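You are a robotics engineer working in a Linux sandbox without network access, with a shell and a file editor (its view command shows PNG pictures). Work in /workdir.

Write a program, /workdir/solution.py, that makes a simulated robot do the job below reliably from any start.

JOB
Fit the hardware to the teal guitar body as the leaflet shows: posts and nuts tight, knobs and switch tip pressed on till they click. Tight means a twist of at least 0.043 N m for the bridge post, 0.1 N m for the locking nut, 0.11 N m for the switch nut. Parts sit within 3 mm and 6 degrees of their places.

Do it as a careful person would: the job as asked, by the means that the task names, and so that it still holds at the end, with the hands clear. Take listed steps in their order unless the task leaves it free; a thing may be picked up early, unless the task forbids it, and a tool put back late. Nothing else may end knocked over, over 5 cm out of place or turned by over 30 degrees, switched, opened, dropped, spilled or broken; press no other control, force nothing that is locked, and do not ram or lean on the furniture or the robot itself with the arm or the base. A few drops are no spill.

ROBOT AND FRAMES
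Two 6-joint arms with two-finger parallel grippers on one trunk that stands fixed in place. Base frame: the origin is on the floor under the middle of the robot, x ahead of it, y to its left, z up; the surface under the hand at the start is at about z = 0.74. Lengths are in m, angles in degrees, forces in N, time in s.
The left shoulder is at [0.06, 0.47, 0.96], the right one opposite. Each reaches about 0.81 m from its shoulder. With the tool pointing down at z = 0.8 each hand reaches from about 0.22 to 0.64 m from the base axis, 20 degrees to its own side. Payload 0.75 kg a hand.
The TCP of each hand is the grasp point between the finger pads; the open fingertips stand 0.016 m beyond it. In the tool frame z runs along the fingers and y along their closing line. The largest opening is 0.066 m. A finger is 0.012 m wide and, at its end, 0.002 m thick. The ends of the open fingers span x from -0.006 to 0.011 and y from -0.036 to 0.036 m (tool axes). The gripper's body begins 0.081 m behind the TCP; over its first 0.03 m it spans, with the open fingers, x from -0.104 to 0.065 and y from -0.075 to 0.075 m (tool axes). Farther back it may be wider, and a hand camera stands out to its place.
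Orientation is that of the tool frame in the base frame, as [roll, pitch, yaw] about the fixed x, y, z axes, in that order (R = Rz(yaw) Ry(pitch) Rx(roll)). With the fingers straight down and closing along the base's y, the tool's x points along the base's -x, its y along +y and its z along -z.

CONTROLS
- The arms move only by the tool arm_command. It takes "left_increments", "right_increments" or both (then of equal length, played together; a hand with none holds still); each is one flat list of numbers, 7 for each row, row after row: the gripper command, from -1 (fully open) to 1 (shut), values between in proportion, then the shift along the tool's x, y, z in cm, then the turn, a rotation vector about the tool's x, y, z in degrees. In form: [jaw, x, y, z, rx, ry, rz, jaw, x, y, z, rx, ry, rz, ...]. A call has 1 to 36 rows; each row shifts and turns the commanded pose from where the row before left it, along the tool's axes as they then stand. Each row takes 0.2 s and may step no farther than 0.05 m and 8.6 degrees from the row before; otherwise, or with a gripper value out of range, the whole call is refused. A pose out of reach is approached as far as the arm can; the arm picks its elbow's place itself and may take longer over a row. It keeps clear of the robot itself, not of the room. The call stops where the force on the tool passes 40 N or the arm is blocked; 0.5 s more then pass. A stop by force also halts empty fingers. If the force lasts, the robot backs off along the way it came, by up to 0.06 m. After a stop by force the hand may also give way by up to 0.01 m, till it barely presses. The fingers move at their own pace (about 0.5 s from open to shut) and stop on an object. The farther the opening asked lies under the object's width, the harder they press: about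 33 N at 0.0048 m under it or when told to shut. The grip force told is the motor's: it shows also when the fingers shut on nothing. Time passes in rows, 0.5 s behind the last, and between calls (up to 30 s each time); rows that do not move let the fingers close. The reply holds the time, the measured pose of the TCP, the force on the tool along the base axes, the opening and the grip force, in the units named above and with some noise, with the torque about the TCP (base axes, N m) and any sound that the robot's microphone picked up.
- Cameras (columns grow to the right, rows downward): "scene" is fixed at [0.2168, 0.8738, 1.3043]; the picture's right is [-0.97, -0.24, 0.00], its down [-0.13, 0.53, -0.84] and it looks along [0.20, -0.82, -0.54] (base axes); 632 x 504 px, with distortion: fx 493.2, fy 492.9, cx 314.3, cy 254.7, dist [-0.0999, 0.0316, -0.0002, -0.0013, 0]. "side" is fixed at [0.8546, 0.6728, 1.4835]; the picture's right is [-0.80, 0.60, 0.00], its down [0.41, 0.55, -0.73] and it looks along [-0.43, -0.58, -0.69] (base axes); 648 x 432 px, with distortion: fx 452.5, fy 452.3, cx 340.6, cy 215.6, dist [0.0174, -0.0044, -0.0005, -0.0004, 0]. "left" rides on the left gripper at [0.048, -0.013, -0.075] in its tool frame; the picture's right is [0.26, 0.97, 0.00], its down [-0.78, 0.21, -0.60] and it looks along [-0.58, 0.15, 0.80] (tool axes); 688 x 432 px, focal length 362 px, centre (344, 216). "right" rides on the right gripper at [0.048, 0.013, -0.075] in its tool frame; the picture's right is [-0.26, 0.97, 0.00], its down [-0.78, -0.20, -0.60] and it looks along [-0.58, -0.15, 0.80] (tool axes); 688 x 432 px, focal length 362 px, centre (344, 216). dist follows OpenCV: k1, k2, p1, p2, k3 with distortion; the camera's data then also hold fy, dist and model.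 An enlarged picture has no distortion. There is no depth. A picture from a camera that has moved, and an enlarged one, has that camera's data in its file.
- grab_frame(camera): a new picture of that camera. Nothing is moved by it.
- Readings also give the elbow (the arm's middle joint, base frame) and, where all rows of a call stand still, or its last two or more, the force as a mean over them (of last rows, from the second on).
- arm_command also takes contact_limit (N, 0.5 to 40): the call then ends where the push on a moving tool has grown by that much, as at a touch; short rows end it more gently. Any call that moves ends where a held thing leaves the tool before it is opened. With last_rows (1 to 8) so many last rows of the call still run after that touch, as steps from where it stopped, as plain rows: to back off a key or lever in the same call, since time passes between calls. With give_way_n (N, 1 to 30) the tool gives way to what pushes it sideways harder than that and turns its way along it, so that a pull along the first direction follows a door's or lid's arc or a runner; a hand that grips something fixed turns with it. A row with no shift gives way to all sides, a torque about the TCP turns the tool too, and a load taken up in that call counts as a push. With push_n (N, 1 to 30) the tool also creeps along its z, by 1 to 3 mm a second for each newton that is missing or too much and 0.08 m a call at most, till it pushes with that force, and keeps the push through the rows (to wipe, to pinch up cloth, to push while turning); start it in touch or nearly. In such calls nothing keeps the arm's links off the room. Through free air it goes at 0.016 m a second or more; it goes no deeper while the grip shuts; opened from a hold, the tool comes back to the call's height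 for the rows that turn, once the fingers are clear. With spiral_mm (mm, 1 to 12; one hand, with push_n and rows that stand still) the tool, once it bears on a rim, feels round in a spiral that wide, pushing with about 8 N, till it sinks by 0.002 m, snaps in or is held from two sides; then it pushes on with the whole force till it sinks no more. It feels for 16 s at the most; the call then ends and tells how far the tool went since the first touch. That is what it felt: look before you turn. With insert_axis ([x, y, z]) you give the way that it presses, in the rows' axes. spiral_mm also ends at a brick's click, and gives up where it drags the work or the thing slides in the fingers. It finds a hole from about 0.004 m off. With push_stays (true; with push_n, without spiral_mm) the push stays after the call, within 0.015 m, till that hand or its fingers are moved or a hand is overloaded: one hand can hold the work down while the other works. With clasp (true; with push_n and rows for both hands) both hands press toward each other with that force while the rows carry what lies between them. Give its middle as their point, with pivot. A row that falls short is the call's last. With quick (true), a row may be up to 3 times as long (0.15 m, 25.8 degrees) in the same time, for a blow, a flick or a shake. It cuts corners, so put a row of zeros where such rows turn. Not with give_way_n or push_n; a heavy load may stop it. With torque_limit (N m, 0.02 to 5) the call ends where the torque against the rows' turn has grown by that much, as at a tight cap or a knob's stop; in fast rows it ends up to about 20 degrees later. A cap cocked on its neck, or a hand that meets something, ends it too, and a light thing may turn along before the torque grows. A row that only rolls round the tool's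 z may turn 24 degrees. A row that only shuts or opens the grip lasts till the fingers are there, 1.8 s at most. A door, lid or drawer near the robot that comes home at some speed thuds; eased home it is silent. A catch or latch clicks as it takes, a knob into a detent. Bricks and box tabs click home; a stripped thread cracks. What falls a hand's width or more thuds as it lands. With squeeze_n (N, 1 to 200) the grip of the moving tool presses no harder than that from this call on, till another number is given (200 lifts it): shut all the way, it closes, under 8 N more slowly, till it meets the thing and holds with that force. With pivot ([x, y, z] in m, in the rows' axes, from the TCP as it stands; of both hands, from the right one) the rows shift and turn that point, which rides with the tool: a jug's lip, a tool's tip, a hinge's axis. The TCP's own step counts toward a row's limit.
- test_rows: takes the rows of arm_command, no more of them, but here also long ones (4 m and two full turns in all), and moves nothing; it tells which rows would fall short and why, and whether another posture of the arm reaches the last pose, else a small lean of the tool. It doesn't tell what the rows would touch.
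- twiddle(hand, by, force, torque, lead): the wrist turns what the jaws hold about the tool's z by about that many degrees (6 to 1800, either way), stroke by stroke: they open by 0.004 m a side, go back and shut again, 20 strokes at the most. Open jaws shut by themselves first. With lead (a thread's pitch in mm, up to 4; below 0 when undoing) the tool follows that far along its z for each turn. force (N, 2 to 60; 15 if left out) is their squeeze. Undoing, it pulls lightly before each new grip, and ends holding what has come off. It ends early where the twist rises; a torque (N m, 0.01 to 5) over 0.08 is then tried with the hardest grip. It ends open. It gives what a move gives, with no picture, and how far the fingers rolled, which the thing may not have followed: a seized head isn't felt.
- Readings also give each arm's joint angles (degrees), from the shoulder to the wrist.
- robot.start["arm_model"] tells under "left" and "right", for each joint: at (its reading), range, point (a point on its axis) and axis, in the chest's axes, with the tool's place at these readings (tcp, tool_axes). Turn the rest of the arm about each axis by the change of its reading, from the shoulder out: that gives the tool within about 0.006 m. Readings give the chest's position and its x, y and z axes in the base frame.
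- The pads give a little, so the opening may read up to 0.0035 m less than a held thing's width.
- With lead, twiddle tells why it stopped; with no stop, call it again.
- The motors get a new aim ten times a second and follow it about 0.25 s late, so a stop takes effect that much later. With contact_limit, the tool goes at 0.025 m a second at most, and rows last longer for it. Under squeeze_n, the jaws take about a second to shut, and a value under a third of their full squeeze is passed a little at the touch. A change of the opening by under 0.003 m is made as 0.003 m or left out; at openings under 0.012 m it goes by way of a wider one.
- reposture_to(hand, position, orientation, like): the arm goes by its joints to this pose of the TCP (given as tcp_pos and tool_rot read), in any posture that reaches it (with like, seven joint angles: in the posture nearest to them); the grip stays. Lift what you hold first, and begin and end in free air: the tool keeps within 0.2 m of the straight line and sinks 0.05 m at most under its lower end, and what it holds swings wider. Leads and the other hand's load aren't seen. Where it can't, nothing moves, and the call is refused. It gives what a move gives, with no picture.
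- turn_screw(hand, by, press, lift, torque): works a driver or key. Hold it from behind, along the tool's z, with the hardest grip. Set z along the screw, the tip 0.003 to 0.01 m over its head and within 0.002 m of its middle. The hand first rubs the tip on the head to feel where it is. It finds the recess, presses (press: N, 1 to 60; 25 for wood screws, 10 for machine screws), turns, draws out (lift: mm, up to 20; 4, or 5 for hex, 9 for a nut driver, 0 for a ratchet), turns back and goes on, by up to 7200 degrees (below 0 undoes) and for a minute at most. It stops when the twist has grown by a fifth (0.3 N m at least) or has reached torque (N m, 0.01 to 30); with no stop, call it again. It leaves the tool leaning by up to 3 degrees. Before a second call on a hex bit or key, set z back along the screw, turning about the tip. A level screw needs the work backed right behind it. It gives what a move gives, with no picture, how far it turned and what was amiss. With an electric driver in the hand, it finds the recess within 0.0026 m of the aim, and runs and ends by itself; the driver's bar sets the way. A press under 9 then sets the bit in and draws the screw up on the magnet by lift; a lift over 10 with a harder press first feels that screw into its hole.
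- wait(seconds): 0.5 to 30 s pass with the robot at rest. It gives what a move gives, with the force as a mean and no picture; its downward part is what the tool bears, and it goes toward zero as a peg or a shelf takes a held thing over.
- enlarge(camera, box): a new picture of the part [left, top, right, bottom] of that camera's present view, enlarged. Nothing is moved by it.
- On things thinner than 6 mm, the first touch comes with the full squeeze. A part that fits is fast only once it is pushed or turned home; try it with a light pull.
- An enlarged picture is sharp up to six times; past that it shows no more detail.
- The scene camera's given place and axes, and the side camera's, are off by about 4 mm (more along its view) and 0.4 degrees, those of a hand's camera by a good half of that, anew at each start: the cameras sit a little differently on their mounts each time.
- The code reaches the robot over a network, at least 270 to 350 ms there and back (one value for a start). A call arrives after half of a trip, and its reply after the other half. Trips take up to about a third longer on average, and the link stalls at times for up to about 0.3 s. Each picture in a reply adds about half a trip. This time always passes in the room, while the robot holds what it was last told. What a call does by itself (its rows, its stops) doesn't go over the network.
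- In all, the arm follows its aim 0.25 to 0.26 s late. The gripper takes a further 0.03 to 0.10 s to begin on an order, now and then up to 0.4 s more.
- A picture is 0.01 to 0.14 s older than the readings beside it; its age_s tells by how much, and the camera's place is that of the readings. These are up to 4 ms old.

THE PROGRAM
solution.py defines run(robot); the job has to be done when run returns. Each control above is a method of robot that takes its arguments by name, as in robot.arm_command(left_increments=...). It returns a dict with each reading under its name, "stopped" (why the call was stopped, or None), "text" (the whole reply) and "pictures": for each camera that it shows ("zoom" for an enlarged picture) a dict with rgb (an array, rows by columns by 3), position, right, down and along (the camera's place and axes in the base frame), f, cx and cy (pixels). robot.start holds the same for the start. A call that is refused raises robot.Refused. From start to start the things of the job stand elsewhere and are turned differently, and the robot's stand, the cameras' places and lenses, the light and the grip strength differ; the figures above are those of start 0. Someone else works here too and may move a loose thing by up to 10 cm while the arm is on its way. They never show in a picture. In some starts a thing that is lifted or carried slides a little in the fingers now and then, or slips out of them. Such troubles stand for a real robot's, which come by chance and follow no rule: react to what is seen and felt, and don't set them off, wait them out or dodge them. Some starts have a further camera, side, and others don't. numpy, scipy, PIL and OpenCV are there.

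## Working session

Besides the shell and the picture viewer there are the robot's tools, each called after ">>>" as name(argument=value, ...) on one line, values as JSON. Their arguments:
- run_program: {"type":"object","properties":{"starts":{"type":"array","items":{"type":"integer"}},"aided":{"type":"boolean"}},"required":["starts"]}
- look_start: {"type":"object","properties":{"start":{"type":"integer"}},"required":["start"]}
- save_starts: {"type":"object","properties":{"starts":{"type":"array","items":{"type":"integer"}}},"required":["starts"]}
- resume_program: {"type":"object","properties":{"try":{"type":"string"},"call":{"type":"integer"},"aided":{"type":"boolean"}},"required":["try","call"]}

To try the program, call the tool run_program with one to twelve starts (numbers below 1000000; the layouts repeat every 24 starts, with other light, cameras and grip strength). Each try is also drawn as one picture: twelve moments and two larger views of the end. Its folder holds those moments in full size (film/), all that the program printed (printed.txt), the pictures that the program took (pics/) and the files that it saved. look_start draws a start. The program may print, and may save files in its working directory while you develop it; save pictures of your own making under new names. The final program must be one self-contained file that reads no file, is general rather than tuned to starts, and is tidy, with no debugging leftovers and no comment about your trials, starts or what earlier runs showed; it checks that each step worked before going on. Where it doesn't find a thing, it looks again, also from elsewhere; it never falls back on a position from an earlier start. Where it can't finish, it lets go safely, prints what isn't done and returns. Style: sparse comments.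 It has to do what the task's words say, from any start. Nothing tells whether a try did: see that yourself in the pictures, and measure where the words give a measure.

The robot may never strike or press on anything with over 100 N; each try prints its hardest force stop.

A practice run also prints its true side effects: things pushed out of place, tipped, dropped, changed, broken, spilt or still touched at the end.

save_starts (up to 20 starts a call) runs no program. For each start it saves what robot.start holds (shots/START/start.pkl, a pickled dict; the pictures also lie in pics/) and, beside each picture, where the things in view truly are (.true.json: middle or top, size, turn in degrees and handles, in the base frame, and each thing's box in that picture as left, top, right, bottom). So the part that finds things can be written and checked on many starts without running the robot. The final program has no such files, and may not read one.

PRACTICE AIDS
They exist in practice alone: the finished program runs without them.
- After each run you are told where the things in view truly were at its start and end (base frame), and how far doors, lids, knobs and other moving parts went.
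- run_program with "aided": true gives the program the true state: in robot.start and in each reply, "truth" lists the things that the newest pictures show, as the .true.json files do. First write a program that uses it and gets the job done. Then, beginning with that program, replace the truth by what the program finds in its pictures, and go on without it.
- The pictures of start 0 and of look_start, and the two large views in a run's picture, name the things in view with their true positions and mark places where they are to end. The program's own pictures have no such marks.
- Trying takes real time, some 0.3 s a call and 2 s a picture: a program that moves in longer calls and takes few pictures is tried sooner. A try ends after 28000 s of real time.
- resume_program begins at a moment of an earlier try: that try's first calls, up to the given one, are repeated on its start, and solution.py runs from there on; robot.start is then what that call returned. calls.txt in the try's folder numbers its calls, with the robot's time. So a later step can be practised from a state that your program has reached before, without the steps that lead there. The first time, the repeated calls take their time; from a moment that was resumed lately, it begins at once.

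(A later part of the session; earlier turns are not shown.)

```bash
cd /workdir && cat src/p1_core.py
```

```text
"""Fits the hardware to the teal guitar body in the order of the leaflet."""
import itertools

import cv2
import numpy as np
from scipy.sparse import coo_matrix
from scipy.sparse.csgraph import connected_components
from scipy.spatial.distance import cdist
from scipy.spatial.transform import Rotation

MM = 0.001
UP = np.array([0., 0., 1.])
JOINTS = [0, 1, 3, 4, 5, 6]
WIDE = 0.066
BENCH = 0.74
rad, deg, norm = np.radians, np.degrees, np.linalg.norm


class Trouble(Exception):
    """A step did not work and may be tried again."""


def require(condition, complaint):
    if not condition:
        raise Trouble(complaint)


# ---------------------------------------------------------------- geometry

def unit(v):
    v = np.asarray(v, float)
    return v / np.maximum(norm(v, axis=-1, keepdims=True), 1e-12)


def turn(v):
    return Rotation.from_rotvec(v).as_matrix()


def rotvec(R):
    return Rotation.from_matrix(R).as_rotvec()


def about(k, angle):
    c, s = np.cos(angle), np.sin(angle)
    i, j = (k + 1) % 3, (k + 2) % 3
    R = np.zeros(np.shape(angle) + (3, 3))
    R[..., k, k], R[..., i, i], R[..., j, j], R[..., j, i], R[..., i, j] = 1, c, c, s, -s
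    return R


def flip(R):
    return np.swapaxes(R, -1, -2)


def apply(R, v):
    return (R @ np.asarray(v, float)[..., None])[..., 0]


def square(M):
    U, _, V = np.linalg.svd(M)
    return U @ V


def heading(a):
    return about(2, rad(a))[..., 0]


def bearing(v):
    return deg(np.arctan2(v[..., 1], v[..., 0]))


def wrap(a):
    return (a + 180) % 360 - 180


def angle_between(a, b):
    return deg(np.arccos(np.clip(np.sum(unit(a) * unit(b), -1), -1, 1)))


def hand_axes(yaw=0., lean=0., roll=0.):
    """Fingers down and swung forward by lean, the camera looking toward the bearing yaw."""
    return about(2, rad(yaw)) @ about(0, rad(roll)) @ about(1, rad(180 - np.asarray(lean, float)))


class Pose:
    def __init__(self, p=(0, 0, 0), R=np.eye(3)):
        self.p, self.R = np.array(p, float), np.array(R, float)

    def __matmul__(self, other):
        if isinstance(other, Pose):
            return Pose(self.p + apply(self.R, other.p), self.R @ other.R)
        return self.p + apply(self.R, other)

    def __add__(self, shift):
        return Pose(self.p + shift, self.R)

    def __getitem__(self, i):
        shape = np.broadcast_shapes(self.p.shape[:-1], self.R.shape[:-2])
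        return Pose(np.broadcast_to(self.p, shape + (3,))[i], np.broadcast_to(self.R, shape + (3, 3))[i])

    @property
    def inv(self):
        return Pose(-apply(flip(self.R), self.p), flip(self.R))

    @property
    def axis(self):
        return self.R[..., 2]

    def turned(self, R, point):
        return Pose(point + apply(R, self.p - point), R @ self.R)


# ---------------------------------------------------------------- pictures

def gradients(rgb):
    gx, gy = (cv2.Sobel(rgb, cv2.CV_32F, *d, scale=1 / 8) for d in ((1, 0), (0, 1)))
    return np.dstack([cv2.transform(a * b, np.full((1, 3), 1 / 3)) for a, b in ((gx, gx), (gx, gy), (gy, gy))])


class Picture:
    copies = {}

    def __init__(self, rgb, f, centre, pose):
        self.rgb, self.f, self.c, self.pose = rgb, f, np.array(centre, float), pose
        self.fingers, self.levels = [], {}

    def project(self, X):
        c = (np.asarray(X) - self.pose.p) @ self.pose.R
        return c[..., :2] / np.maximum(c[..., 2:], 1e-4) * self.f + self.c

    def ray(self, uv):
        uv = (np.asarray(uv, float) - self.c) / self.f
        return np.concatenate([uv, np.ones_like(uv[..., :1])], -1) @ self.pose.R.T

    def on_level(self, uv, z):
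        d = self.ray(uv)
        return self.pose.p + d * (z - self.pose.p[2]) / np.minimum(d[..., 2:], -1e-3)

    def grain(self, X):
        """Size of a pixel at X."""
        return max((X - self.pose.p) @ self.pose.axis, 0.02) / self.f

    def free(self):
        """Mask of what the fingers leave in view."""
        if 'free' not in self.levels:
            mask = np.zeros(self.rgb.shape[:2], np.uint8)
            mask[2:-2, 2:-2] = 1
            for corners in self.fingers:
                uv = np.clip(corners[:, :2] / np.maximum(corners[:, 2:], 5 * MM) * self.f + self.c, -3e4, 3e4)
                cv2.fillConvexPoly(mask, cv2.convexHull(uv.astype(np.int32)), 0)
            self.levels['free'] = mask
        return self.levels['free']

    def sees(self, X):
        uv = np.round(self.project(X)).astype(int)
        h, w = self.rgb.shape[:2]
        return self.free()[np.clip(uv[..., 1], 0, h - 1), np.clip(uv[..., 0], 0, w - 1)] > 0

    def shrunk(self, factor):
        """A smaller copy that carries its colour gradients; the latest copies are kept."""
        key = self, max(0, int(round(2 * np.log2(factor))))
        small = self.copies.pop(key, None)
        if small is None:
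            s = 2 ** (-key[1] / 2)
            whole = max(1, int(0.5 / s))
            rows, columns = np.array(self.rgb.shape[:2]) // whole
            coarse = cv2.resize(self.rgb[:rows * whole, :columns * whole].astype(np.float32), (columns, rows), interpolation=cv2.INTER_AREA)
            blurred, shift = cv2.GaussianBlur(coarse, (0, 0), 0.8 / s / whole), s * (whole - 1) / 2
            frame, size = np.array([[s * whole, 0, shift], [0, s * whole, shift]]), (int(self.rgb.shape[1] * s), int(self.rgb.shape[0] * s))
            small = Picture(cv2.warpAffine(blurred, frame, size, borderMode=cv2.BORDER_REPLICATE), self.f * s, self.c * s, None)
            small.fingers, small.tensor = self.fingers, gradients(small.rgb)
            while sum(p.rgb.size for p in self.copies.values()) > 3e6 or len(self.copies) > 60:
                del self.copies[next(iter(self.copies))]
        small.pose, self.copies[key] = self.pose, small
        return small


# ---------------------------------------------------------------- arms

class Arm:
    LOW = rad([-120, -60, 22, -140, 12, -169])
    HIGH = rad([120, 70.5, 150, 140, 122, 169])
    STIFFNESS = np.array([245, 245, 245, 120, 140, 10])

    def __init__(self, bot, side):
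        self.bot, self.side, self.sign = bot, side, 1 if side == 'right' else -1
        start = bot.robot.start
        model = start['arm_model'][side]
        points, q = np.array(model['point']), rad(model['at'])[JOINTS]
        self.shoulder = points[1] + start['chest position']
        upper = points[3] - points[1]
        self.links = norm(upper), norm(points[5] - points[3]), norm(model['tcp'] - points[5])
        self.crank = np.arctan2(upper @ heading(deg(self.sign * q[0])), upper[2]) - q[1]
        tool = Pose(np.add(model['tcp'], start['chest position']), square(np.array(model['tool_axes']).T))
        self.lens = tool.inv @ camera_pose(start['pictures'][side])
        self.offset, self.mount = np.zeros(6), np.zeros(6)
        self.jaw, self.held = -1., None
        self.read(start)
        self.aim, self.bias = self.q.copy(), np.zeros((2, 6))

    def skeleton(self, q):
        swing = about(2, self.sign * q[..., 0])
        elbow = self.shoulder + self.links[0] * (swing @ about(1, q[..., 1] + self.crank))[..., 2]
        R = swing @ about(1, q[..., 1] + q[..., 2])
        wrist = elbow + self.links[1] * R[..., 2]
        R = R @ about(2, self.sign * q[..., 3]) @ about(1, q[..., 4]) @ about(2, self.sign * q[..., 5])
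        return elbow, wrist, Pose(wrist + self.links[2] * R[..., 2], R)

    def forward(self, q):
        return self.skeleton(np.asarray(q))[2]

    def inverse(self, pose):
        a, b, c = self.links
        w = pose.p - c * pose.axis - self.shoulder
        swing, d = np.arctan2(w[..., 1], w[..., 0]), norm(w, axis=-1)
        bend = np.arccos(np.clip((d * d - a * a - b * b) / (2 * a * b), -1, 1))
        lift = np.arccos(w[..., 2] / d) - np.arctan2(b * np.sin(bend), a + b * np.cos(bend))
        M = flip(about(2, swing) @ about(1, lift + bend)) @ pose.R
        return np.stack([self.sign * swing, lift - self.crank, bend + self.crank,
                         self.sign * np.arctan2(M[..., 1, 2], M[..., 0, 2]), np.arccos(np.clip(M[..., 2, 2], -1, 1)),
                         self.sign * np.arctan2(M[..., 2, 1], -M[..., 2, 0])], -1)

    def tool(self, q=None):
        """Where the tool truly is at these readings."""
        return self.forward((self.q if q is None else q) + self.offset)

    def solve(self, pose):
        return self.inverse(pose) - self.offset

    def reach(self, pose):
        """Like solve, but leans the tool about its fingertips by as much as keeps the elbow bent."""
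        a, b, c = self.links
        for _ in range(3):
            wrist = pose.p - c * pose.axis - self.shoulder
            hinge = np.cross(pose.axis, unit(wrist))
            excess = norm(wrist, axis=-1, keepdims=True) - norm([a + b * np.cos(rad(26) - self.crank), b * np.sin(rad(26) - self.crank)])
            pose = pose.turned(turn(unit(hinge) * np.clip(excess / (c + PAD[2]), 0, 0.1)), pose @ PAD)
        return np.clip(self.solve(pose), self.LOW - rad(4), self.HIGH - rad(1))

    def room(self, q):
        """Degrees to the nearest joint limit, or about so many to where the wrist would meet the trunk."""
        reach = self.links[0] * np.sin(q[..., 1:2] + self.crank) + self.links[1] * np.sin(q[..., 1:2] + q[..., 2:3])
        wrist = self.shoulder + reach * heading(deg(self.sign * q[..., 0]))
        return np.minimum(deg(np.minimum(q - self.LOW, self.HIGH - q).min(-1)), 500 * (norm(wrist[..., :2], axis=-1) - 0.18))

    def eye(self):
        return Pose(self.lens.p + self.mount[:3], turn(self.mount[3:]) @ self.lens.R)

    def jacobian(self, q):
        here, there = self.forward(q), self.forward(q + 1e-5 * np.eye(6))
        return np.c_[there.p - here.p, rotvec(there.R @ here.R.T)].T / 1e-5

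    def leverage(self, q, point):
        """How each joint moves a point of the tool."""
        J = self.jacobian(q + self.offset)
        return J[:3] + np.cross(J[3:].T, self.tool(q).R @ point).T

    def read(self, reply):
        s = self.side
        q = rad(reply[s + '_joint angles'])[JOINTS]
        pose = self.forward(q)
        seen = Rotation.from_euler('xyz', reply[s + '_tool_rot'], degrees=True).as_matrix()
        weight = np.array([8, 8, 8, 1, 1, 1.])
        miss = np.r_[reply[s + '_tcp_pos'] - pose.p, rotvec(seen @ pose.R.T)]
        A = np.vstack([self.jacobian(q) * weight[:, None], np.eye(6)])
        self.q = q + np.linalg.lstsq(A, np.r_[miss * weight, np.zeros(6)], rcond=None)[0]
        self.opening, self.squeeze = reply[s + '_opening'], reply[s + '_grip_force']
        self.force = np.array(reply.get(s + '_mean force', reply[s + '_contact_force']))
        self.torque = np.array(reply[s + '_torque'])

    def rows(self, path):
        """Tool increments along a list of joint aims; a number in the list sets the jaw's opening."""
        rows = []
        for q in path:
            if np.ndim(q) == 0:
                self.jaw = float(np.clip(1 - 2 * q / WIDE, -1, 1))
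                continue
            n = 1
            while True:
                poses = self.forward(np.linspace(self.aim, q, n + 1))
                steps = poses[:-1].inv @ poses[1:]
                if norm(steps.p, axis=1).max() < (0.03 if self.held else 0.049) and deg(norm(rotvec(steps.R), axis=1)).max() < 8.5:
                    break
                n += 1
            rows += np.c_[np.full(n, self.jaw), steps.p * 100, deg(rotvec(steps.R))].tolist()
            self.aim = np.array(q)
        return rows

    def play(self, path, **options):
        rows = self.rows(path)
        for i in range(0, len(rows), 36):
            reply = self.bot.call('arm_command', **{self.side + '_increments': np.ravel(rows[i:i + 36]).tolist()}, **options)
            if reply['stopped'] or self.side + ' hand out of reach' in reply['text']:
                self.jaw = rows[i:i + 36][-1][0]
                self.reset()
                break
        return reply

    def relax(self):
        """Takes the aim back, so that it just holds the arm where it is."""
        self.play([self.q + self.lags(self.q).mean(0)])

    def reset(self):
        """Like relax, by an absolute pose: the robot's aim drifts away from the sum of many increments."""
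        self.bias = 0 * self.bias
        self.aim = self.q + self.lags(self.q).mean(0)
        pose = self.forward(self.aim)
        try:
            self.bot.call('reposture_to', hand=self.side, position=pose.p.tolist(), like=np.insert(deg(self.aim), 2, 0).tolist(),
                          orientation=Rotation.from_matrix(pose.R).as_euler('xyz', degrees=True).tolist())
        except self.bot.robot.Refused as refusal:
            print(refusal)

    def lags(self, q):
        """How far each joint's aim must lead to turn it down and to turn it up, for sag and friction."""
        reach = norm((self.skeleton(q)[1] - self.shoulder)[:2])
        sag = rad([0, -0.32 - 1.9 * reach, -0.55, 0, -0.12, 0])
        friction = rad([0.25, 0.42 + 0.85 * reach, 0.42, 0.14, 0.1, 0.33])
        return np.array([sag - friction, sag + friction]) + self.bias

    def strain(self):
        """How far the aim lies beyond the tool, more than sag and friction account for."""
        lead = self.aim - self.q
        return self.jacobian(self.q)[:3] @ (lead - np.clip(lead, *self.lags(self.q)))

    def learn(self, before, gain):
        moved = np.array([self.q - before < -rad(0.08), self.q - before > rad(0.08)])
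        miss = np.clip(self.aim - self.q - self.lags(self.q), -rad(0.5), rad(0.5)) * moved
        self.bias = self.bias + gain * (0.6 * miss + 0.4 * miss.sum(0))

    def move(self, goals, gain=0., rest=1, push=0.):
        """Goes through joint goals, aiming ahead of each and pushing straight down by push; a number among them sets the jaw's opening."""
        path, before, last, lead = [], self.q, self.q, self.aim - self.q
        for goal in goals:
            if np.ndim(goal):
                down, up = self.lags(goal)
                lead = np.where(abs(goal - last) < rad(0.03), np.clip(lead, down, up), np.where(goal > last, up, down))
                before, last, goal = last, goal, goal + lead - (push and push * self.leverage(goal, PAD)[2] / self.STIFFNESS)
            path.append(goal)
        reply = self.play(path + path[-1:] * rest)
        if not reply['stopped']:
            self.learn(self.q - (last - before) * 3, gain)
        return reply

    def nudge(self, point, shift, way, gain=0.5, give=1.5 * MM):
        """Shifts a point of the tool without turning the aim, which keeps the robot's own solver steady.

        The three big joints are aimed through their dead bands; along way the point may miss by about give."""
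        J = self.jacobian(self.aim)
        follow = np.vstack([np.eye(3), -np.linalg.solve(J[3:, 3:], J[3:, :3])])
        J = self.leverage(self.q, point)
        weight = (np.eye(3) - np.outer(way, way)) / (0.3 * MM) + np.outer(way, way) / give
        down, up = self.lags(self.q)[:, :3]
        lead = np.clip((self.aim - self.q)[:3], down, up)
        steps, best = np.arange(-60, 61) / 60 * (rad(2.2) + 4 * norm(shift)), np.zeros(3)
        for joints in ([0], [1, 2], [0], [1, 2]):
            aims = np.tile(best, (len(steps) ** len(joints), 1))
            aims[:, joints] = np.stack(np.meshgrid(*[steps] * len(joints)), -1).reshape(-1, len(joints))
            dq = aims @ follow.T
            dq[:, :3] = lead + aims - np.clip(lead + aims, down, up)
            doubt = (aims - dq[:, :3]) / (up - down) * (0.3 + 1.2 * (dq[:, :3] != 0))
            best = aims[(np.sum(((dq @ J.T - shift) @ weight) ** 2, 1) + np.sum(doubt ** 2 * (0.5, 4, 1.5), 1)).argmin()]
        if best.any():
            before, aim = self.q, self.inverse(Pose(self.forward(self.aim + follow @ best).p, self.forward(self.aim).R))
            require(not self.play(np.linspace(self.aim, aim, 3 + int(norm(shift) / (3 * MM)))[1:])['stopped'], 'the hand was stopped')
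            self.learn(before, gain)

    def grip(self, opening, **options):
        return self.play([opening, self.aim], **options)

    def look(self, at=None, half=0., at_load=False):
        """A picture from the hand camera, enlarged to half a height of half round the point at."""
        if at is None:
            data = self.bot.call('grab_frame', camera=self.side)['pictures'][self.side]
        else:
            c = (self.tool() @ self.eye()).inv @ at
            c[2] = max(c[2], 0.03)
            h = np.clip(half * 362 / c[2], 36, 215)
            w = h * 688 / 432
            u, v = np.clip(344 + 362 * c[0] / c[2], w, 688 - w), np.clip(216 + 362 * c[1] / c[2], h, 432 - h)
            box = [float(x) for x in (u - w, v - h, u + w, v + h)]
            data = self.bot.call('enlarge', camera=self.side, box=box)['pictures']['zoom']
        self.q = self.inverse(camera_pose(data) @ self.lens.inv)
        picture = Picture(data['rgb'], data['f'], (data['cx'] - 0.5, data['cy'] - 0.5), None)
        picture.arm, picture.q, picture.opening, picture.fingers = self, self.q.copy(), self.opening, self.masks(not at_load)
        return self.place_picture(picture)

    def place_picture(self, picture):
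        picture.tool = self.tool(picture.q)
        picture.pose = picture.tool @ self.eye()
        return picture

    def masks(self, load=True):
        """Corners of what stands in the camera's view, in its frame."""
        return [self.eye().inv @ corners for corners in finger_hulls(self.opening) + self.load() * load]

    def load(self):
        return [self.held.grip @ self.held.kind.shape.corners] if self.held else []


def camera_pose(data):
    return Pose(data['position'], square(np.array([data['right'], data['down'], data['along']]).T))


class Bot:
    def __init__(self, robot):
        self.robot, self.calls, self.clicks = robot, 0, 0
        self.left, self.right = self.arms = Arm(self, 'left'), Arm(self, 'right')

    def call(self, name, **arguments):
        reply = getattr(self.robot, name)(**arguments)
        self.calls += 1
        self.clicks += any(sound in reply.get('text', '').partition('heard')[2] for sound in ('snap', 'click'))
        if 'clock' in reply:
            for arm in self.arms:
                arm.read(reply)
        return reply

    def nearer(self, X):
        return min(self.arms, key=lambda arm: norm(X - arm.shoulder))
```

```bash
cd /workdir && cat src/p9_skills.py
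```

```text
# ---------------------------------------------------------------- taking up

def descent(tool):
    """Straight down, but along the fingers' faces."""
    return unit(tool.R[:, 1] * tool.R[2, 1] - UP)


def lowest_fingertip(tool, opening):
    return min((tool @ corners)[:, 2].min() for corners in both_fingers(blade(0), opening))


def clearance(part, tool):
    """How far the hand has to back off to have its fingertips above a part."""
    return max((part.pose @ part.kind.shape.corners)[:, 2].max() - lowest_fingertip(tool, part.width), 0) + 2 * MM


def roomy_opening(obstacles, width, tools):
    """The widest opening that the fingers have room for in all these poses, with a margin."""
    snug = min(finger_gap(obstacles, obstacles.close, tools, width).min() - 0.3 * MM, 0.5 * MM)
    for gap in (7 * MM, 5.5 * MM, 4 * MM):
        if finger_gap(obstacles, obstacles.near, tools, width + 2 * gap).min() > snug:
            return min(width + 2 * gap, WIDE)
    return width + 5.5 * MM


def home(arm, point, goal, way, gate, tolerance, beyond=1.):
    """Brings a point of the tool along way to goal or so far beyond, having it on line by the time that it is gate short of it."""
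    for step in range(16):
        miss = goal - arm.tool() @ point
        left, aside = miss @ way, miss - way * (miss @ way)
        slack = max(1, step / 5)
        lined_up = norm(aside) < tolerance * slack or gate > 0 and left < gate - 2.5 * MM
        if -beyond < left < 0.7 * MM * slack and lined_up:
            return
        ahead = min(left, left / 2 + 2 * MM, 7 * MM) if lined_up else min(left - gate, (left - gate) / 2 + 1.5 * MM, 7 * MM)
        arm.nudge(point, aside + way * ahead, way, give=1.5 * MM / slack ** 2)
        strain, miss = arm.strain(), goal - arm.tool() @ point
        if strain @ way > 2.5 * MM and -beyond < miss @ way < 2 * MM:
            return
        if strain @ way > 6 * MM:
            require(arm.force @ way > -4, 'something is in the way')
            arm.reset()
        elif norm(np.cross(strain, way)) > 3.5 * MM:
            arm.relax()
            if norm(miss) < 2.5 * MM:
                return
    raise Trouble('the hand did not get there')


def set_yaw(arm, pose, tolerance):
    line(arm, pose)
    for _ in range(3):
        if abs(rotvec(pose.R @ arm.tool().R.T)[2]) > rad(tolerance):
            line(arm, pose)


def spot(arm, part, reach, height):
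    """Looks for a part within reach of where it should lie and about so far off its height; gives its pose and the match."""
    shape, found = part.kind.shape, []
    picture, ways = arm.look(part.middle(), shape.radius + 0.012), level_freedom(3.5 * MM, height, 6)
    ray = unit(part.middle() - picture.pose.p)
    for model in [shape] + ([] if part.kind.round else [Drawn(shape.curves[0])]):
        slid = slide(picture, model, part.pose, reach, max(0.45 * MM, shape.radius / 70))[1]
        for pose in [part.pose] + [slid + ray * k * height for k in (0, -2, 2)]:
            pose, match, _ = fit([picture], model, pose, ways, (1, 0.7, 0.5, 0.3, 0.2), pivot=part.middle(pose))
            found.append((pose, match - 0.15 * (model is not shape) - 10 * norm(pose.p - part.pose.p)))
    return max(found, key=lambda f: f[1])


def holding(arm, part):
    return min(part.width, part.kind.width) - 5 * MM < arm.opening < part.width + 3 * MM


def centred(part, grip, share=1., slip=0.):
    """A part's pose in the tool's frame once the fingers have centred it and by that share squared it up, after a slip along its length."""
    y, k = np.array([0, 1., 0]), abs(grip.R[1]).argmax()
    if part.kind.round:
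        pinch, facing = part.middle(grip), unit(y - grip.axis * grip.axis[1])
    else:
        pinch, facing = part.pinch + (slip, 0, 0), grip.R[:, k] * np.sign(grip.R[1, k])
        if part.across:
            rim = resample(part.kind.shape.curves[0] * MM, MM)[0]
            walls = rim[np.argsort(abs(rim[:, 0] - pinch[0]))[:12], 1]
            pinch[1] += share * ((walls.max() + walls.min()) / 2 - pinch[1])
            facing = grip.R[:, 1] * np.sign(grip.R[1, 1])
        grip += grip.R[:, 0] * -slip
        pinch = grip @ pinch
    swing = np.cross(facing, y)
    return grip.turned(turn(share * unit(swing) * np.arcsin(min(norm(swing), 1))), pinch) + -y * pinch[1]


def check_load(arm):
    """Measures how the part sits between the fingers."""
    part, shape = arm.held, arm.held.kind.shape
    require(holding(arm, part), 'the %s is not in the hand' % part.kind.name)
    picture = arm.look(part.middle(arm.tool() @ part.grip), shape.radius + 0.008, at_load=True)
    (x, y, z), pivot, loose = picture.tool.R.T, picture.tool @ (PAD - UP * 3 * MM), 5 if part.askew else 1
    ways = freedom(('shift', x, 2 * MM), ('shift', y, 0.5 * MM * loose), ('shift', z, 1.5 * MM),
                   ('turn', x, 0.8 * loose), ('turn', y, 4), ('turn', z, 0.4 * loose))
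    found = []

    def consider(pose, doubt):
        pose, match, _ = fit([picture], shape, pose, ways, (2, 1.4) * part.askew + (1, 0.7, 0.5, 0.3, 0.2), pivot=pivot)
        found.append((pose, match - doubt * (1 if match > 0.5 else 2.5)))
        found.sort(key=lambda f: -f[1])

    for share in (0, 0.35, 0.7, 1) if part.askew else (1,):
        consider(picture.tool @ centred(part, part.grip, share), 0)
    for swing, slip in itertools.product((0, -12, 12, -25, 25, -45, 45), (0,) if part.kind.round else (0, -0.016, 0.016, -0.03, 0.03)):
        if found[0][1] < (0.45 if slip else 0.55):
            pose = (picture.tool @ centred(part, part.grip, 1, slip)).turned(turn(y * rad(swing)), pivot)
            moved, ray = slide(picture, shape, pose, 0.008)[1].p - pose.p, unit(pose.p - picture.pose.p)
            consider(pose + (moved - y * (moved @ y) - ray * (moved @ ray)), abs(swing) / 400 + abs(slip) + 0.03)
    pose = found[0][0]
    if part.kind.round and len(part.kind.sides) == 1:
        consider(pose @ part.kind.over, 0.07)
    for slip in () if part.kind.round else np.array([-10, -6.5, -3, 3, 6.5, 10]) * MM:
        consider(pose + pose.R[:, 0] * slip, 0.02 + 3 * abs(slip))
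    pose, match = found[0]
    part.grip = picture.tool.inv @ pose if match > 0.33 else centred(part, part.grip)
    part.pinch = part.grip.inv @ (PAD - UP * 3 * MM)
    return match


def pick(world, part, arm, stance, hand, width):
    part.pose, part.width, part.pinch = stance, width, hand @ PAD
    part.askew, part.across = bool(part.kind is GUARDS or abs(hand.R[:, 1]).max() < 0.999), abs(hand.R[1, 1]) > 0.4
    goal = stance @ hand
    way, gate, obstacles = descent(goal), clearance(part, goal), world.obstacles(part)
    approach(arm, goal + way * -(gate + 0.02), world.obstacles(), roomy_opening(obstacles, width, goal[None]))
    gaps = [finger_gap(o, o.close, goal[None], opening)[0] for o, opening in ((obstacles, width), (world.obstacles(), width + 6 * MM))]
    shallow, flush = gate < 5.5 * MM, gate < 7 * MM and min(gaps) < 1.2 * MM
    try:
        (pose, match), fresh, part.just_seen = spot(arm, part, 0.008, 1.8 * MM), part.just_seen, False
        if match > 0.33 and norm(part.middle(pose) - part.middle()) < 6 * MM:
            part.pose, goal = pose, pose @ hand
        else:
            world.vain_grasps.append(part.middle())
            require(fresh and match > 0.2, 'the %s is not where it was' % part.kind.name)
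        set_yaw(arm, goal + way * -(gate + 6 * MM), 3)
        deeper = goal.axis * (2 * MM, 2 * MM, 0) + way * MM * (shallow and not flush)
        home(arm, PAD, goal @ PAD + deeper, way, gate, 1.2 * MM, 1.6 * MM)
        if flush:
            touch_down(arm, goal.R)
        arm.grip(0., squeeze_n=part.kind.squeeze)
        if not holding(arm, part):
            world.vain_grasps.append(part.middle())
            raise Trouble('the fingers missed the %s' % part.kind.name)
        arm.held, part.grip = part, centred(part, arm.tool().inv @ part.pose, not part.askew)
        part.width = arm.opening + MM if part.askew and not part.kind.round else width
    finally:
        part.lose()
    line(arm, arm.tool() + UP * 0.03, 0)
    check_load(arm)


# ---------------------------------------------------------------- setting down

def let_go(arm, obstacles):
    if norm(arm.strain()) > 2 * MM:
        arm.relax()
    part, tool = arm.held, arm.tool()
    arm.grip(roomy_opening(obstacles, part.width, tool[None]))
    arm.held, part.pose = None, tool @ part.grip


def back_off(arm, part):
    tool = arm.tool()
    line(arm, tool + descent(tool) * -(clearance(part, tool) + 0.018), 0, 4 * MM)


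def aim_by(world, arm, place, goal):
    """Goes to where the place's marks show past the load; gives by how much they stand off where they were thought to be."""
    obstacles = world.obstacles()
    X = np.vstack([(pose @ shape.edges(UP, 2 * MM)[0])[::2] for shape, pose in place.marks] or [place.pose.p])
    steps = np.arange(-60, 61, 10) * MM
    shifts = np.array(list(itertools.product(steps, steps, place.clear + np.array([12, 22, 35, 55]) * MM)))
    shifts = shifts[arm.room(arm.solve(goal + shifts)) > 2]
    require(len(shifts), 'the place is out of reach')
    poses = Pose(goal.p + shifts, np.tile(goal.R, (len(shifts), 1, 1)))
    shown = in_view(arm, poses, X, 4 * MM).mean(1) * bool(place.marks)
    cramped = np.clip(0.008 - obstacles.hand_gap(poses, arm.opening, arm.load()), 0, 1)
    approach(arm, poses[(norm(shifts, axis=1) + 20 * cramped - 0.15 * np.minimum(shown, 0.9)).argmin()], obstacles)
    offsets, ways = [], level_freedom(3 * MM, MM)
    for shape, pose in place.marks:
        points = pose @ shape.edges(UP, MM)[0]
        picture = arm.look(points.mean(0), norm(points - points.mean(0), axis=1).max() + 0.008)
        fits = [fit([picture], shape, start, ways) for start in (pose, slide(picture, shape, pose, 3 * MM)[1])]
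        fits.append(fit([picture], shape, slide(picture, shape, pose, 3.5 * MM, 0.2 * MM, 0.5 * MM)[1], ways, (0.3, 0.2, 0.15)))
        found, match, shown = max(fits, key=lambda f: f[1] - 30 * norm(f[0].p - pose.p))
        if match > 0.45 and match * shown > 0.16 and norm(found.p - pose.p) < 4 * MM:
            offsets.append(found.p - pose.p)
    offset = np.mean(offsets or [np.zeros(3)], 0)
    if place.marks and not world.body_checked and (not offsets or norm(offset[:2]) > 2.8 * MM):
        follow_body(world, arm)
        raise Trouble('the place does not show where it should be')
    return offset


def sink(arm, point, goal, guided=0.):
    """Lowers a point of the tool toward goal till it meets something; from the height guided above goal on it follows its guide."""
    for step in range(20):
        miss, load = goal - arm.tool() @ point, -arm.strain()[2]
        if miss[2] > -0.4 * MM or load > MM * (1 if arm.force[2] > 5 else 2):
            break
        down = min(-miss[2] + 0.3 * MM, 2.5 * MM if step < 2 or load > MM else 5 * MM)
        arm.nudge(point, miss * (1, 1, 0) * (load < MM and -miss[2] > guided) - UP * down, -UP, 0)


def bear(arm, point, R, force):
    """Pushes straight down with a point of the tool, giving way to the sides and keeping the tool's axes at R."""
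    pose = Pose(arm.tool() @ point - R @ point - UP * MM * np.sign(force), R)
    require(not arm.move([arm.reach(pose)], push=force)['stopped'], 'the hand was stopped')


def touch_down(arm, R):
    """Lets the fingertips down till they rest on something."""
    before = arm.tool() @ PAD
    bear(arm, PAD, R, 2)
    if (before - arm.tool() @ PAD)[2] > 1.5 * MM:
        bear(arm, PAD, R, 2)


def settle(arm, point, goal, R):
    """Lets the load find its way down a guide under a light push; returns how far above goal it stays."""
    miss, idle = arm.tool() @ point - goal, 0
    while miss[2] > 0.8 * MM and norm(miss[:2]) < 4 * MM and idle < 2:
        bear(arm, point, R, 2 + 2.5 * idle)
        before, miss = miss, arm.tool() @ point - goal
        idle = idle + 1 if before[2] - miss[2] < 0.6 * MM else 0
    return miss[2]


def stir(arm, point, goal):
    """Circles the hand about the wrist while its load bears on a rim; returns whether the load then dropped."""
    rest, start, wrist = arm.aim, arm.tool() @ point, arm.skeleton(arm.aim)[1]
    aim, centre, here = arm.forward(rest), np.zeros(3), start
    lever = aim @ point - wrist
    for half in range(8):
        angles = 180 * half + np.arange(30, 181, 30.)
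        shifts = centre + heading(angles) * (2 + angles[:, None] / 200) * MM
        poses = aim.turned(turn(np.cross(lever, shifts) / (lever @ lever) + np.outer(np.sin(rad(0.7 * angles)), UP * rad(1))), wrist)
        require(not arm.play(arm.inverse(poses + (aim @ point + shifts - poses @ point)))['stopped'], 'the hand was stopped')
        before, here = here, arm.tool() @ point
        centre += (goal - (before + here) / 2) * (0.7, 0.7, 0)
        if here[2] < start[2] - 1.3 * MM or norm((here - goal)[:2]) > 3 * MM:
            break
    arm.play([arm.inverse(aim + (here - start) * (1, 1, 0))] * 2)
    return (arm.tool() @ point)[2] < start[2] - MM


def put(world, arm, place, rng):
    """Sets the held part on its place, or on its guide as far as it slides; the fingers stay shut."""
    part, kind, obstacles = arm.held, arm.held.kind, world.obstacles()
    cost = rate_place(arm, obstacles, kind, place, part.hold())[:, 0]
    require(np.isfinite(cost.min()), 'the %s cannot be set down as it is held' % kind.name)
    stance, grip = stances(kind, place.pose)[cost.argmin()], part.grip
    for attempt in range(4):
        offset = aim_by(world, arm, place, stance @ part.grip.inv)
        check_load(arm)
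        require(norm(part.middle(part.grip) - part.middle(grip)) < 3 * MM and angle_between(part.grip.axis, grip.axis) < 7,
                'the %s has shifted in the fingers' % kind.name)
        goal = (stance + offset + heading(rng.uniform(0, 360)) * attempt * 0.3 * MM) @ part.grip.inv
        point = goal.inv @ (place.pose.p + (goal @ part.grip).p - stance.p)
        fingers = max(-finger_gap(obstacles, obstacles.close, goal[None], part.width)[0], 0)
        goal += UP * fingers * (not place.entry)
        bottom = goal @ point
        set_yaw(arm, goal + UP * (place.clear + 9 * MM), 3 if kind.round or not place.entry else 0.6)
        if place.clear > place.entry:
            home(arm, point, bottom + UP * (place.clear + 2 * MM), -UP, 0, 1.5 * MM)
        home(arm, point, bottom + UP * (place.entry + 1.5 * MM), -UP, 0, 0.55 * MM if place.entry else 2 * MM)
        world.body_checked = False
        if not place.entry:
            sink(arm, point, bottom - UP * MM)
            return offset
        low = place.start - 1.5 * MM if place.finish else fingers
        sink(arm, point, bottom + UP * low, place.entry - low - 2 * MM)
        left = settle(arm, point, bottom + UP * low, goal.R)
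        for _ in range(2):
            if left > 2.5 * MM and place.finish != 'screw' and stir(arm, point, bottom):
                left = settle(arm, point, bottom + UP * low, goal.R)
            else:
                break
        if left < (3.7 + attempt if place.finish == 'screw' else 2.5) * MM and norm((arm.tool() @ point - bottom)[:2]) < 3.5 * MM:
            return offset
        lift_off(arm, place)
    raise Trouble('the %s does not go onto its place' % kind.name)


def lift_off(arm, place):
    """Draws the held part straight up off its guide."""
    arm.relax()
    lowest = (arm.tool() @ arm.load()[0])[:, 2].min()
    line(arm, arm.tool() + UP * max(place.pose.p[2] + place.clear + 0.012 - lowest, 5 * MM), 0, 4 * MM)


def restful_axes(part):
    """The hand's axes that bring a held part nearest to a sound rest; an overturned flat part then topples toward its base."""
    R = hand_axes(0, *np.array(list(itertools.product(np.arange(-45, 46, 5.), repeat=2))).T)
    attitude, incline = R @ part.grip.R, angle_between(R[..., 2], -UP)
    tilt, slope = angle_between(attitude[..., 2], UP), deg(np.arcsin(np.clip(abs(attitude[:, 2, 0]), 0, 1)))
    badness = abs(tilt[:, None] - part.kind.rests).min(1) + 3 * slope * (not part.kind.round) + 0.1 * incline
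    return R[(badness + 999 * (incline > 52)).argmin()]


def lay_down(world, arm):
    """Lays the held part down on a free spot nearby that is within easy reach."""
    part, obstacles, found = arm.held, world.obstacles(), []
    for R in about(2, rad(np.arange(0, 360, 30))) @ restful_axes(part):
        tool = Pose(R=R)
        pose = tool @ part.grip
        lowest = min((tool @ arm.load()[0])[:, 2].min(), lowest_fingertip(tool, part.width + 8 * MM))
        for spare in (0.024, 0.012, 0.004):
            spots = free_spots(world, obstacles, part.kind.shape, pose + -part.middle(pose), spare)[::7]
            if len(spots):
                tools = Pose(spots - (*part.middle(pose)[:2], lowest - MM), np.tile(R, (len(spots), 1, 1)))
                qs = arm.solve(tools)
                badness = norm(tools.p - arm.tool().p, axis=1) + 2 * np.maximum(norm((spots - arm.shoulder)[:, :2], axis=1) - 0.52, 0)
                badness += np.clip(1 - arm.room(qs) / 8, 0, 9) + (abs(qs[:, 3]) > rad(95)) + 0.001 / spare + 0.02 * abs(qs[:, 5] - arm.q[5])
                badness += obstacles.gap(obstacles.wide, tools, np.vstack([HAND, *both_fingers(FINGER[8:], part.width + 8 * MM)])) < 3 * MM
                found.append((badness.min(), tools[badness.argmin()]))
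    goal = min(found, key=lambda f: f[0])[1]
    approach(arm, goal + UP * 0.02, obstacles)
    sink(arm, PAD, goal @ PAD - UP * MM)
    let_go(arm, obstacles)
    back_off(arm, part)
    part.lose()


# ---------------------------------------------------------------- pressing and screwing

def press(arm, seat, clicks):
    """Pushes the held part down till more than so many clicks have been heard; returns whether they have."""
    point, R = arm.held.grip.p, arm.tool().R
    for force in np.arange(6, 27, 2.5):
        if arm.bot.clicks == clicks and (arm.tool() @ point)[2] > seat.pose.p[2] - 3 * MM:
            bear(arm, point, R, force)
    arm.relax()
    return arm.bot.clicks > clicks


def revolve(arm, tool, axis, angles, rise=0., push=0.):
    """Swings the hand through the pose tool turned clockwise by each angle round the upright through the point axis."""
    poses = tool.turned(about(2, -rad(angles)), axis) + np.outer(rise - PITCH * angles / 360, UP)
    require(not arm.move(arm.solve(poses), push=push)['stopped'], 'the hand was stopped')


def start_thread(world, arm, axis):
    """Turns the held part under a push; if the thread then holds it against a pull, returns the angle."""
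    obstacles, qs = world.obstacles(), arm.solve(arm.tool().turned(about(2, -rad(np.arange(5, 300, 5))), axis))
    gaps = finger_gap(obstacles, obstacles.close, arm.tool(qs), arm.held.width)
    arc = 5 * np.cumprod((arm.room(qs) > 1) & (gaps > -MM)).sum()
    revolve(arm, arm.tool(), axis, np.arange(0, arc + 1, 7.5), -0.5 * MM, 3)
    before = arm.tool()
    bear(arm, PAD, before.R, -3)
    caught = arm.tool().p[2] - before.p[2] < 2.2 * MM
    arm.relax()
    return arc if caught else None


def best_stroke(world, part, pose, haste):
    """The arm, the hand's pose relative to the part's place and the angle for a sound stroke, the longer the more haste."""
    obstacles, kind, holds, found = world.obstacles(part), part.kind, Holds(part.kind.holds.group(), slack=0), []
    for arm in world.bot.arms:
        cost, q = rate(arm, obstacles, kind, pose, holds)
        cost, arc = cost[:360 // SPIN], arcs(cost, q)[:360 // SPIN]
        lean = angle_between(holds.hands.axis, -UP)
        badness = np.where(arc > 0, haste / np.maximum(arc, 1) + holds.costs + 0.3 * cost + (lean / 40) ** 2, np.inf)
        spin, g = np.unravel_index(badness.argmin(), badness.shape)
        found.append((badness[spin, g], arm, (squared(kind, pose) @ kind.spins[spin] @ holds.hands[g]) + -pose.p, arc[spin, g]))
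    badness, *stroke = min(found, key=lambda f: f[0])
    require(np.isfinite(badness), 'the %s cannot be turned' % kind.name)
    return stroke


def stroke(arm, part, seat, axis, arc, idle):
    """Turns the gripped part by up to arc and counts the twists that stand well over what is asked; returns the angle."""
    tool, done, due = arm.tool(), 0, 360 * seat.start / PITCH
    core = tool.inv @ part.middle()
    while done < arc and part.twists < 3 and holding(arm, part) and norm((arm.tool() @ core - axis)[:2]) < (3 if part.twists else 4.5) * MM:
        piece = min(arc - done, 100, max(10 if part.twists else 20, due - 220 - part.turned))
        revolve(arm, tool, axis, done + np.linspace(0, piece, 2 + int(piece / 8))[1:], push=3 * (part.turned < 60))
        done, part.turned = done + piece, part.turned + piece
        if part.turned < due - 200:
            idle.append(arm.torque[2])
        else:
            part.twists += holding(arm, part) and arm.torque[2] > np.clip(np.median(idle), 0.05, 0.1) + max(0.8 * seat.twist, 0.07)
    return done


def screw(world, part, seat):
    """Turns a part down its thread, stroke by stroke, till it has three times been felt to be tight."""
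    def height():
        return max(seat.start - PITCH * part.turned / 360, 0)

    resumed, part.worked, due = part.worked, True, 360 * seat.start / PITCH
    if resumed:
        follow_body(world, world.bot.nearer(part.pose.p))
    axis = np.r_[part.pose.p[:2], seat.pose.p[2]]
    arm, hand, arc = best_stroke(world, part, Pose(axis), 250 if height() > 0.5 * MM else 50)
    opening = roomy_opening(world.obstacles(part), part.width, (hand + axis).turned(about(2, -rad(np.arange(0, arc, 7.5))), axis) + UP * 4 * MM)
    part.pose = Pose(axis + UP * height())
    way, gate = descent(hand), clearance(part, hand + part.pose.p) + 1.5 * MM
    approach(arm, hand + (part.pose.p - way * (gate + 0.014)), world.obstacles(), opening)
    shown = not resumed or shows_at(arm, part)
    axis[:2], idle, misses, most = part.pose.p[:2], [0.06], 0, max(due, part.turned) + 3 * 360
    while shown:
        part.pose = Pose(axis + UP * max(height() - 1.5 * MM, 0))
        home(arm, PAD, hand @ PAD + part.pose.p, way, gate, 1.3 * MM, 1.3 * MM)
        arm.grip(0., squeeze_n=part.kind.squeeze)
        done, gate = stroke(arm, part, seat, axis, arc, idle), 0
        arm.grip(opening)
        misses = 0 if done else misses + 1
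        if part.twists >= 3 or misses > 2 or part.turned > most:
            break
        revolve(arm, hand + part.pose.p, axis, np.r_[done, np.arange(done, 0, -7.5), 0], 4 * MM)
    part.fitted = part.twists >= 3
    part.pose = Pose(axis + UP * height() * (not part.fitted))
    back_off(arm, part)
    if not (shown and shows_at(arm, part) or part.fitted):
        part.lose()
    require(part.fitted, 'the %s does not get tight' % part.kind.name)


def shows_at(arm, part):
    """Whether a part shows in the pose that it should have; takes the pose that it shows in."""
    pose, match = spot(arm, part, 0.005, 0.3 * MM)
    if match > 0.36:
        part.pose = pose
    return match > 0.36
```

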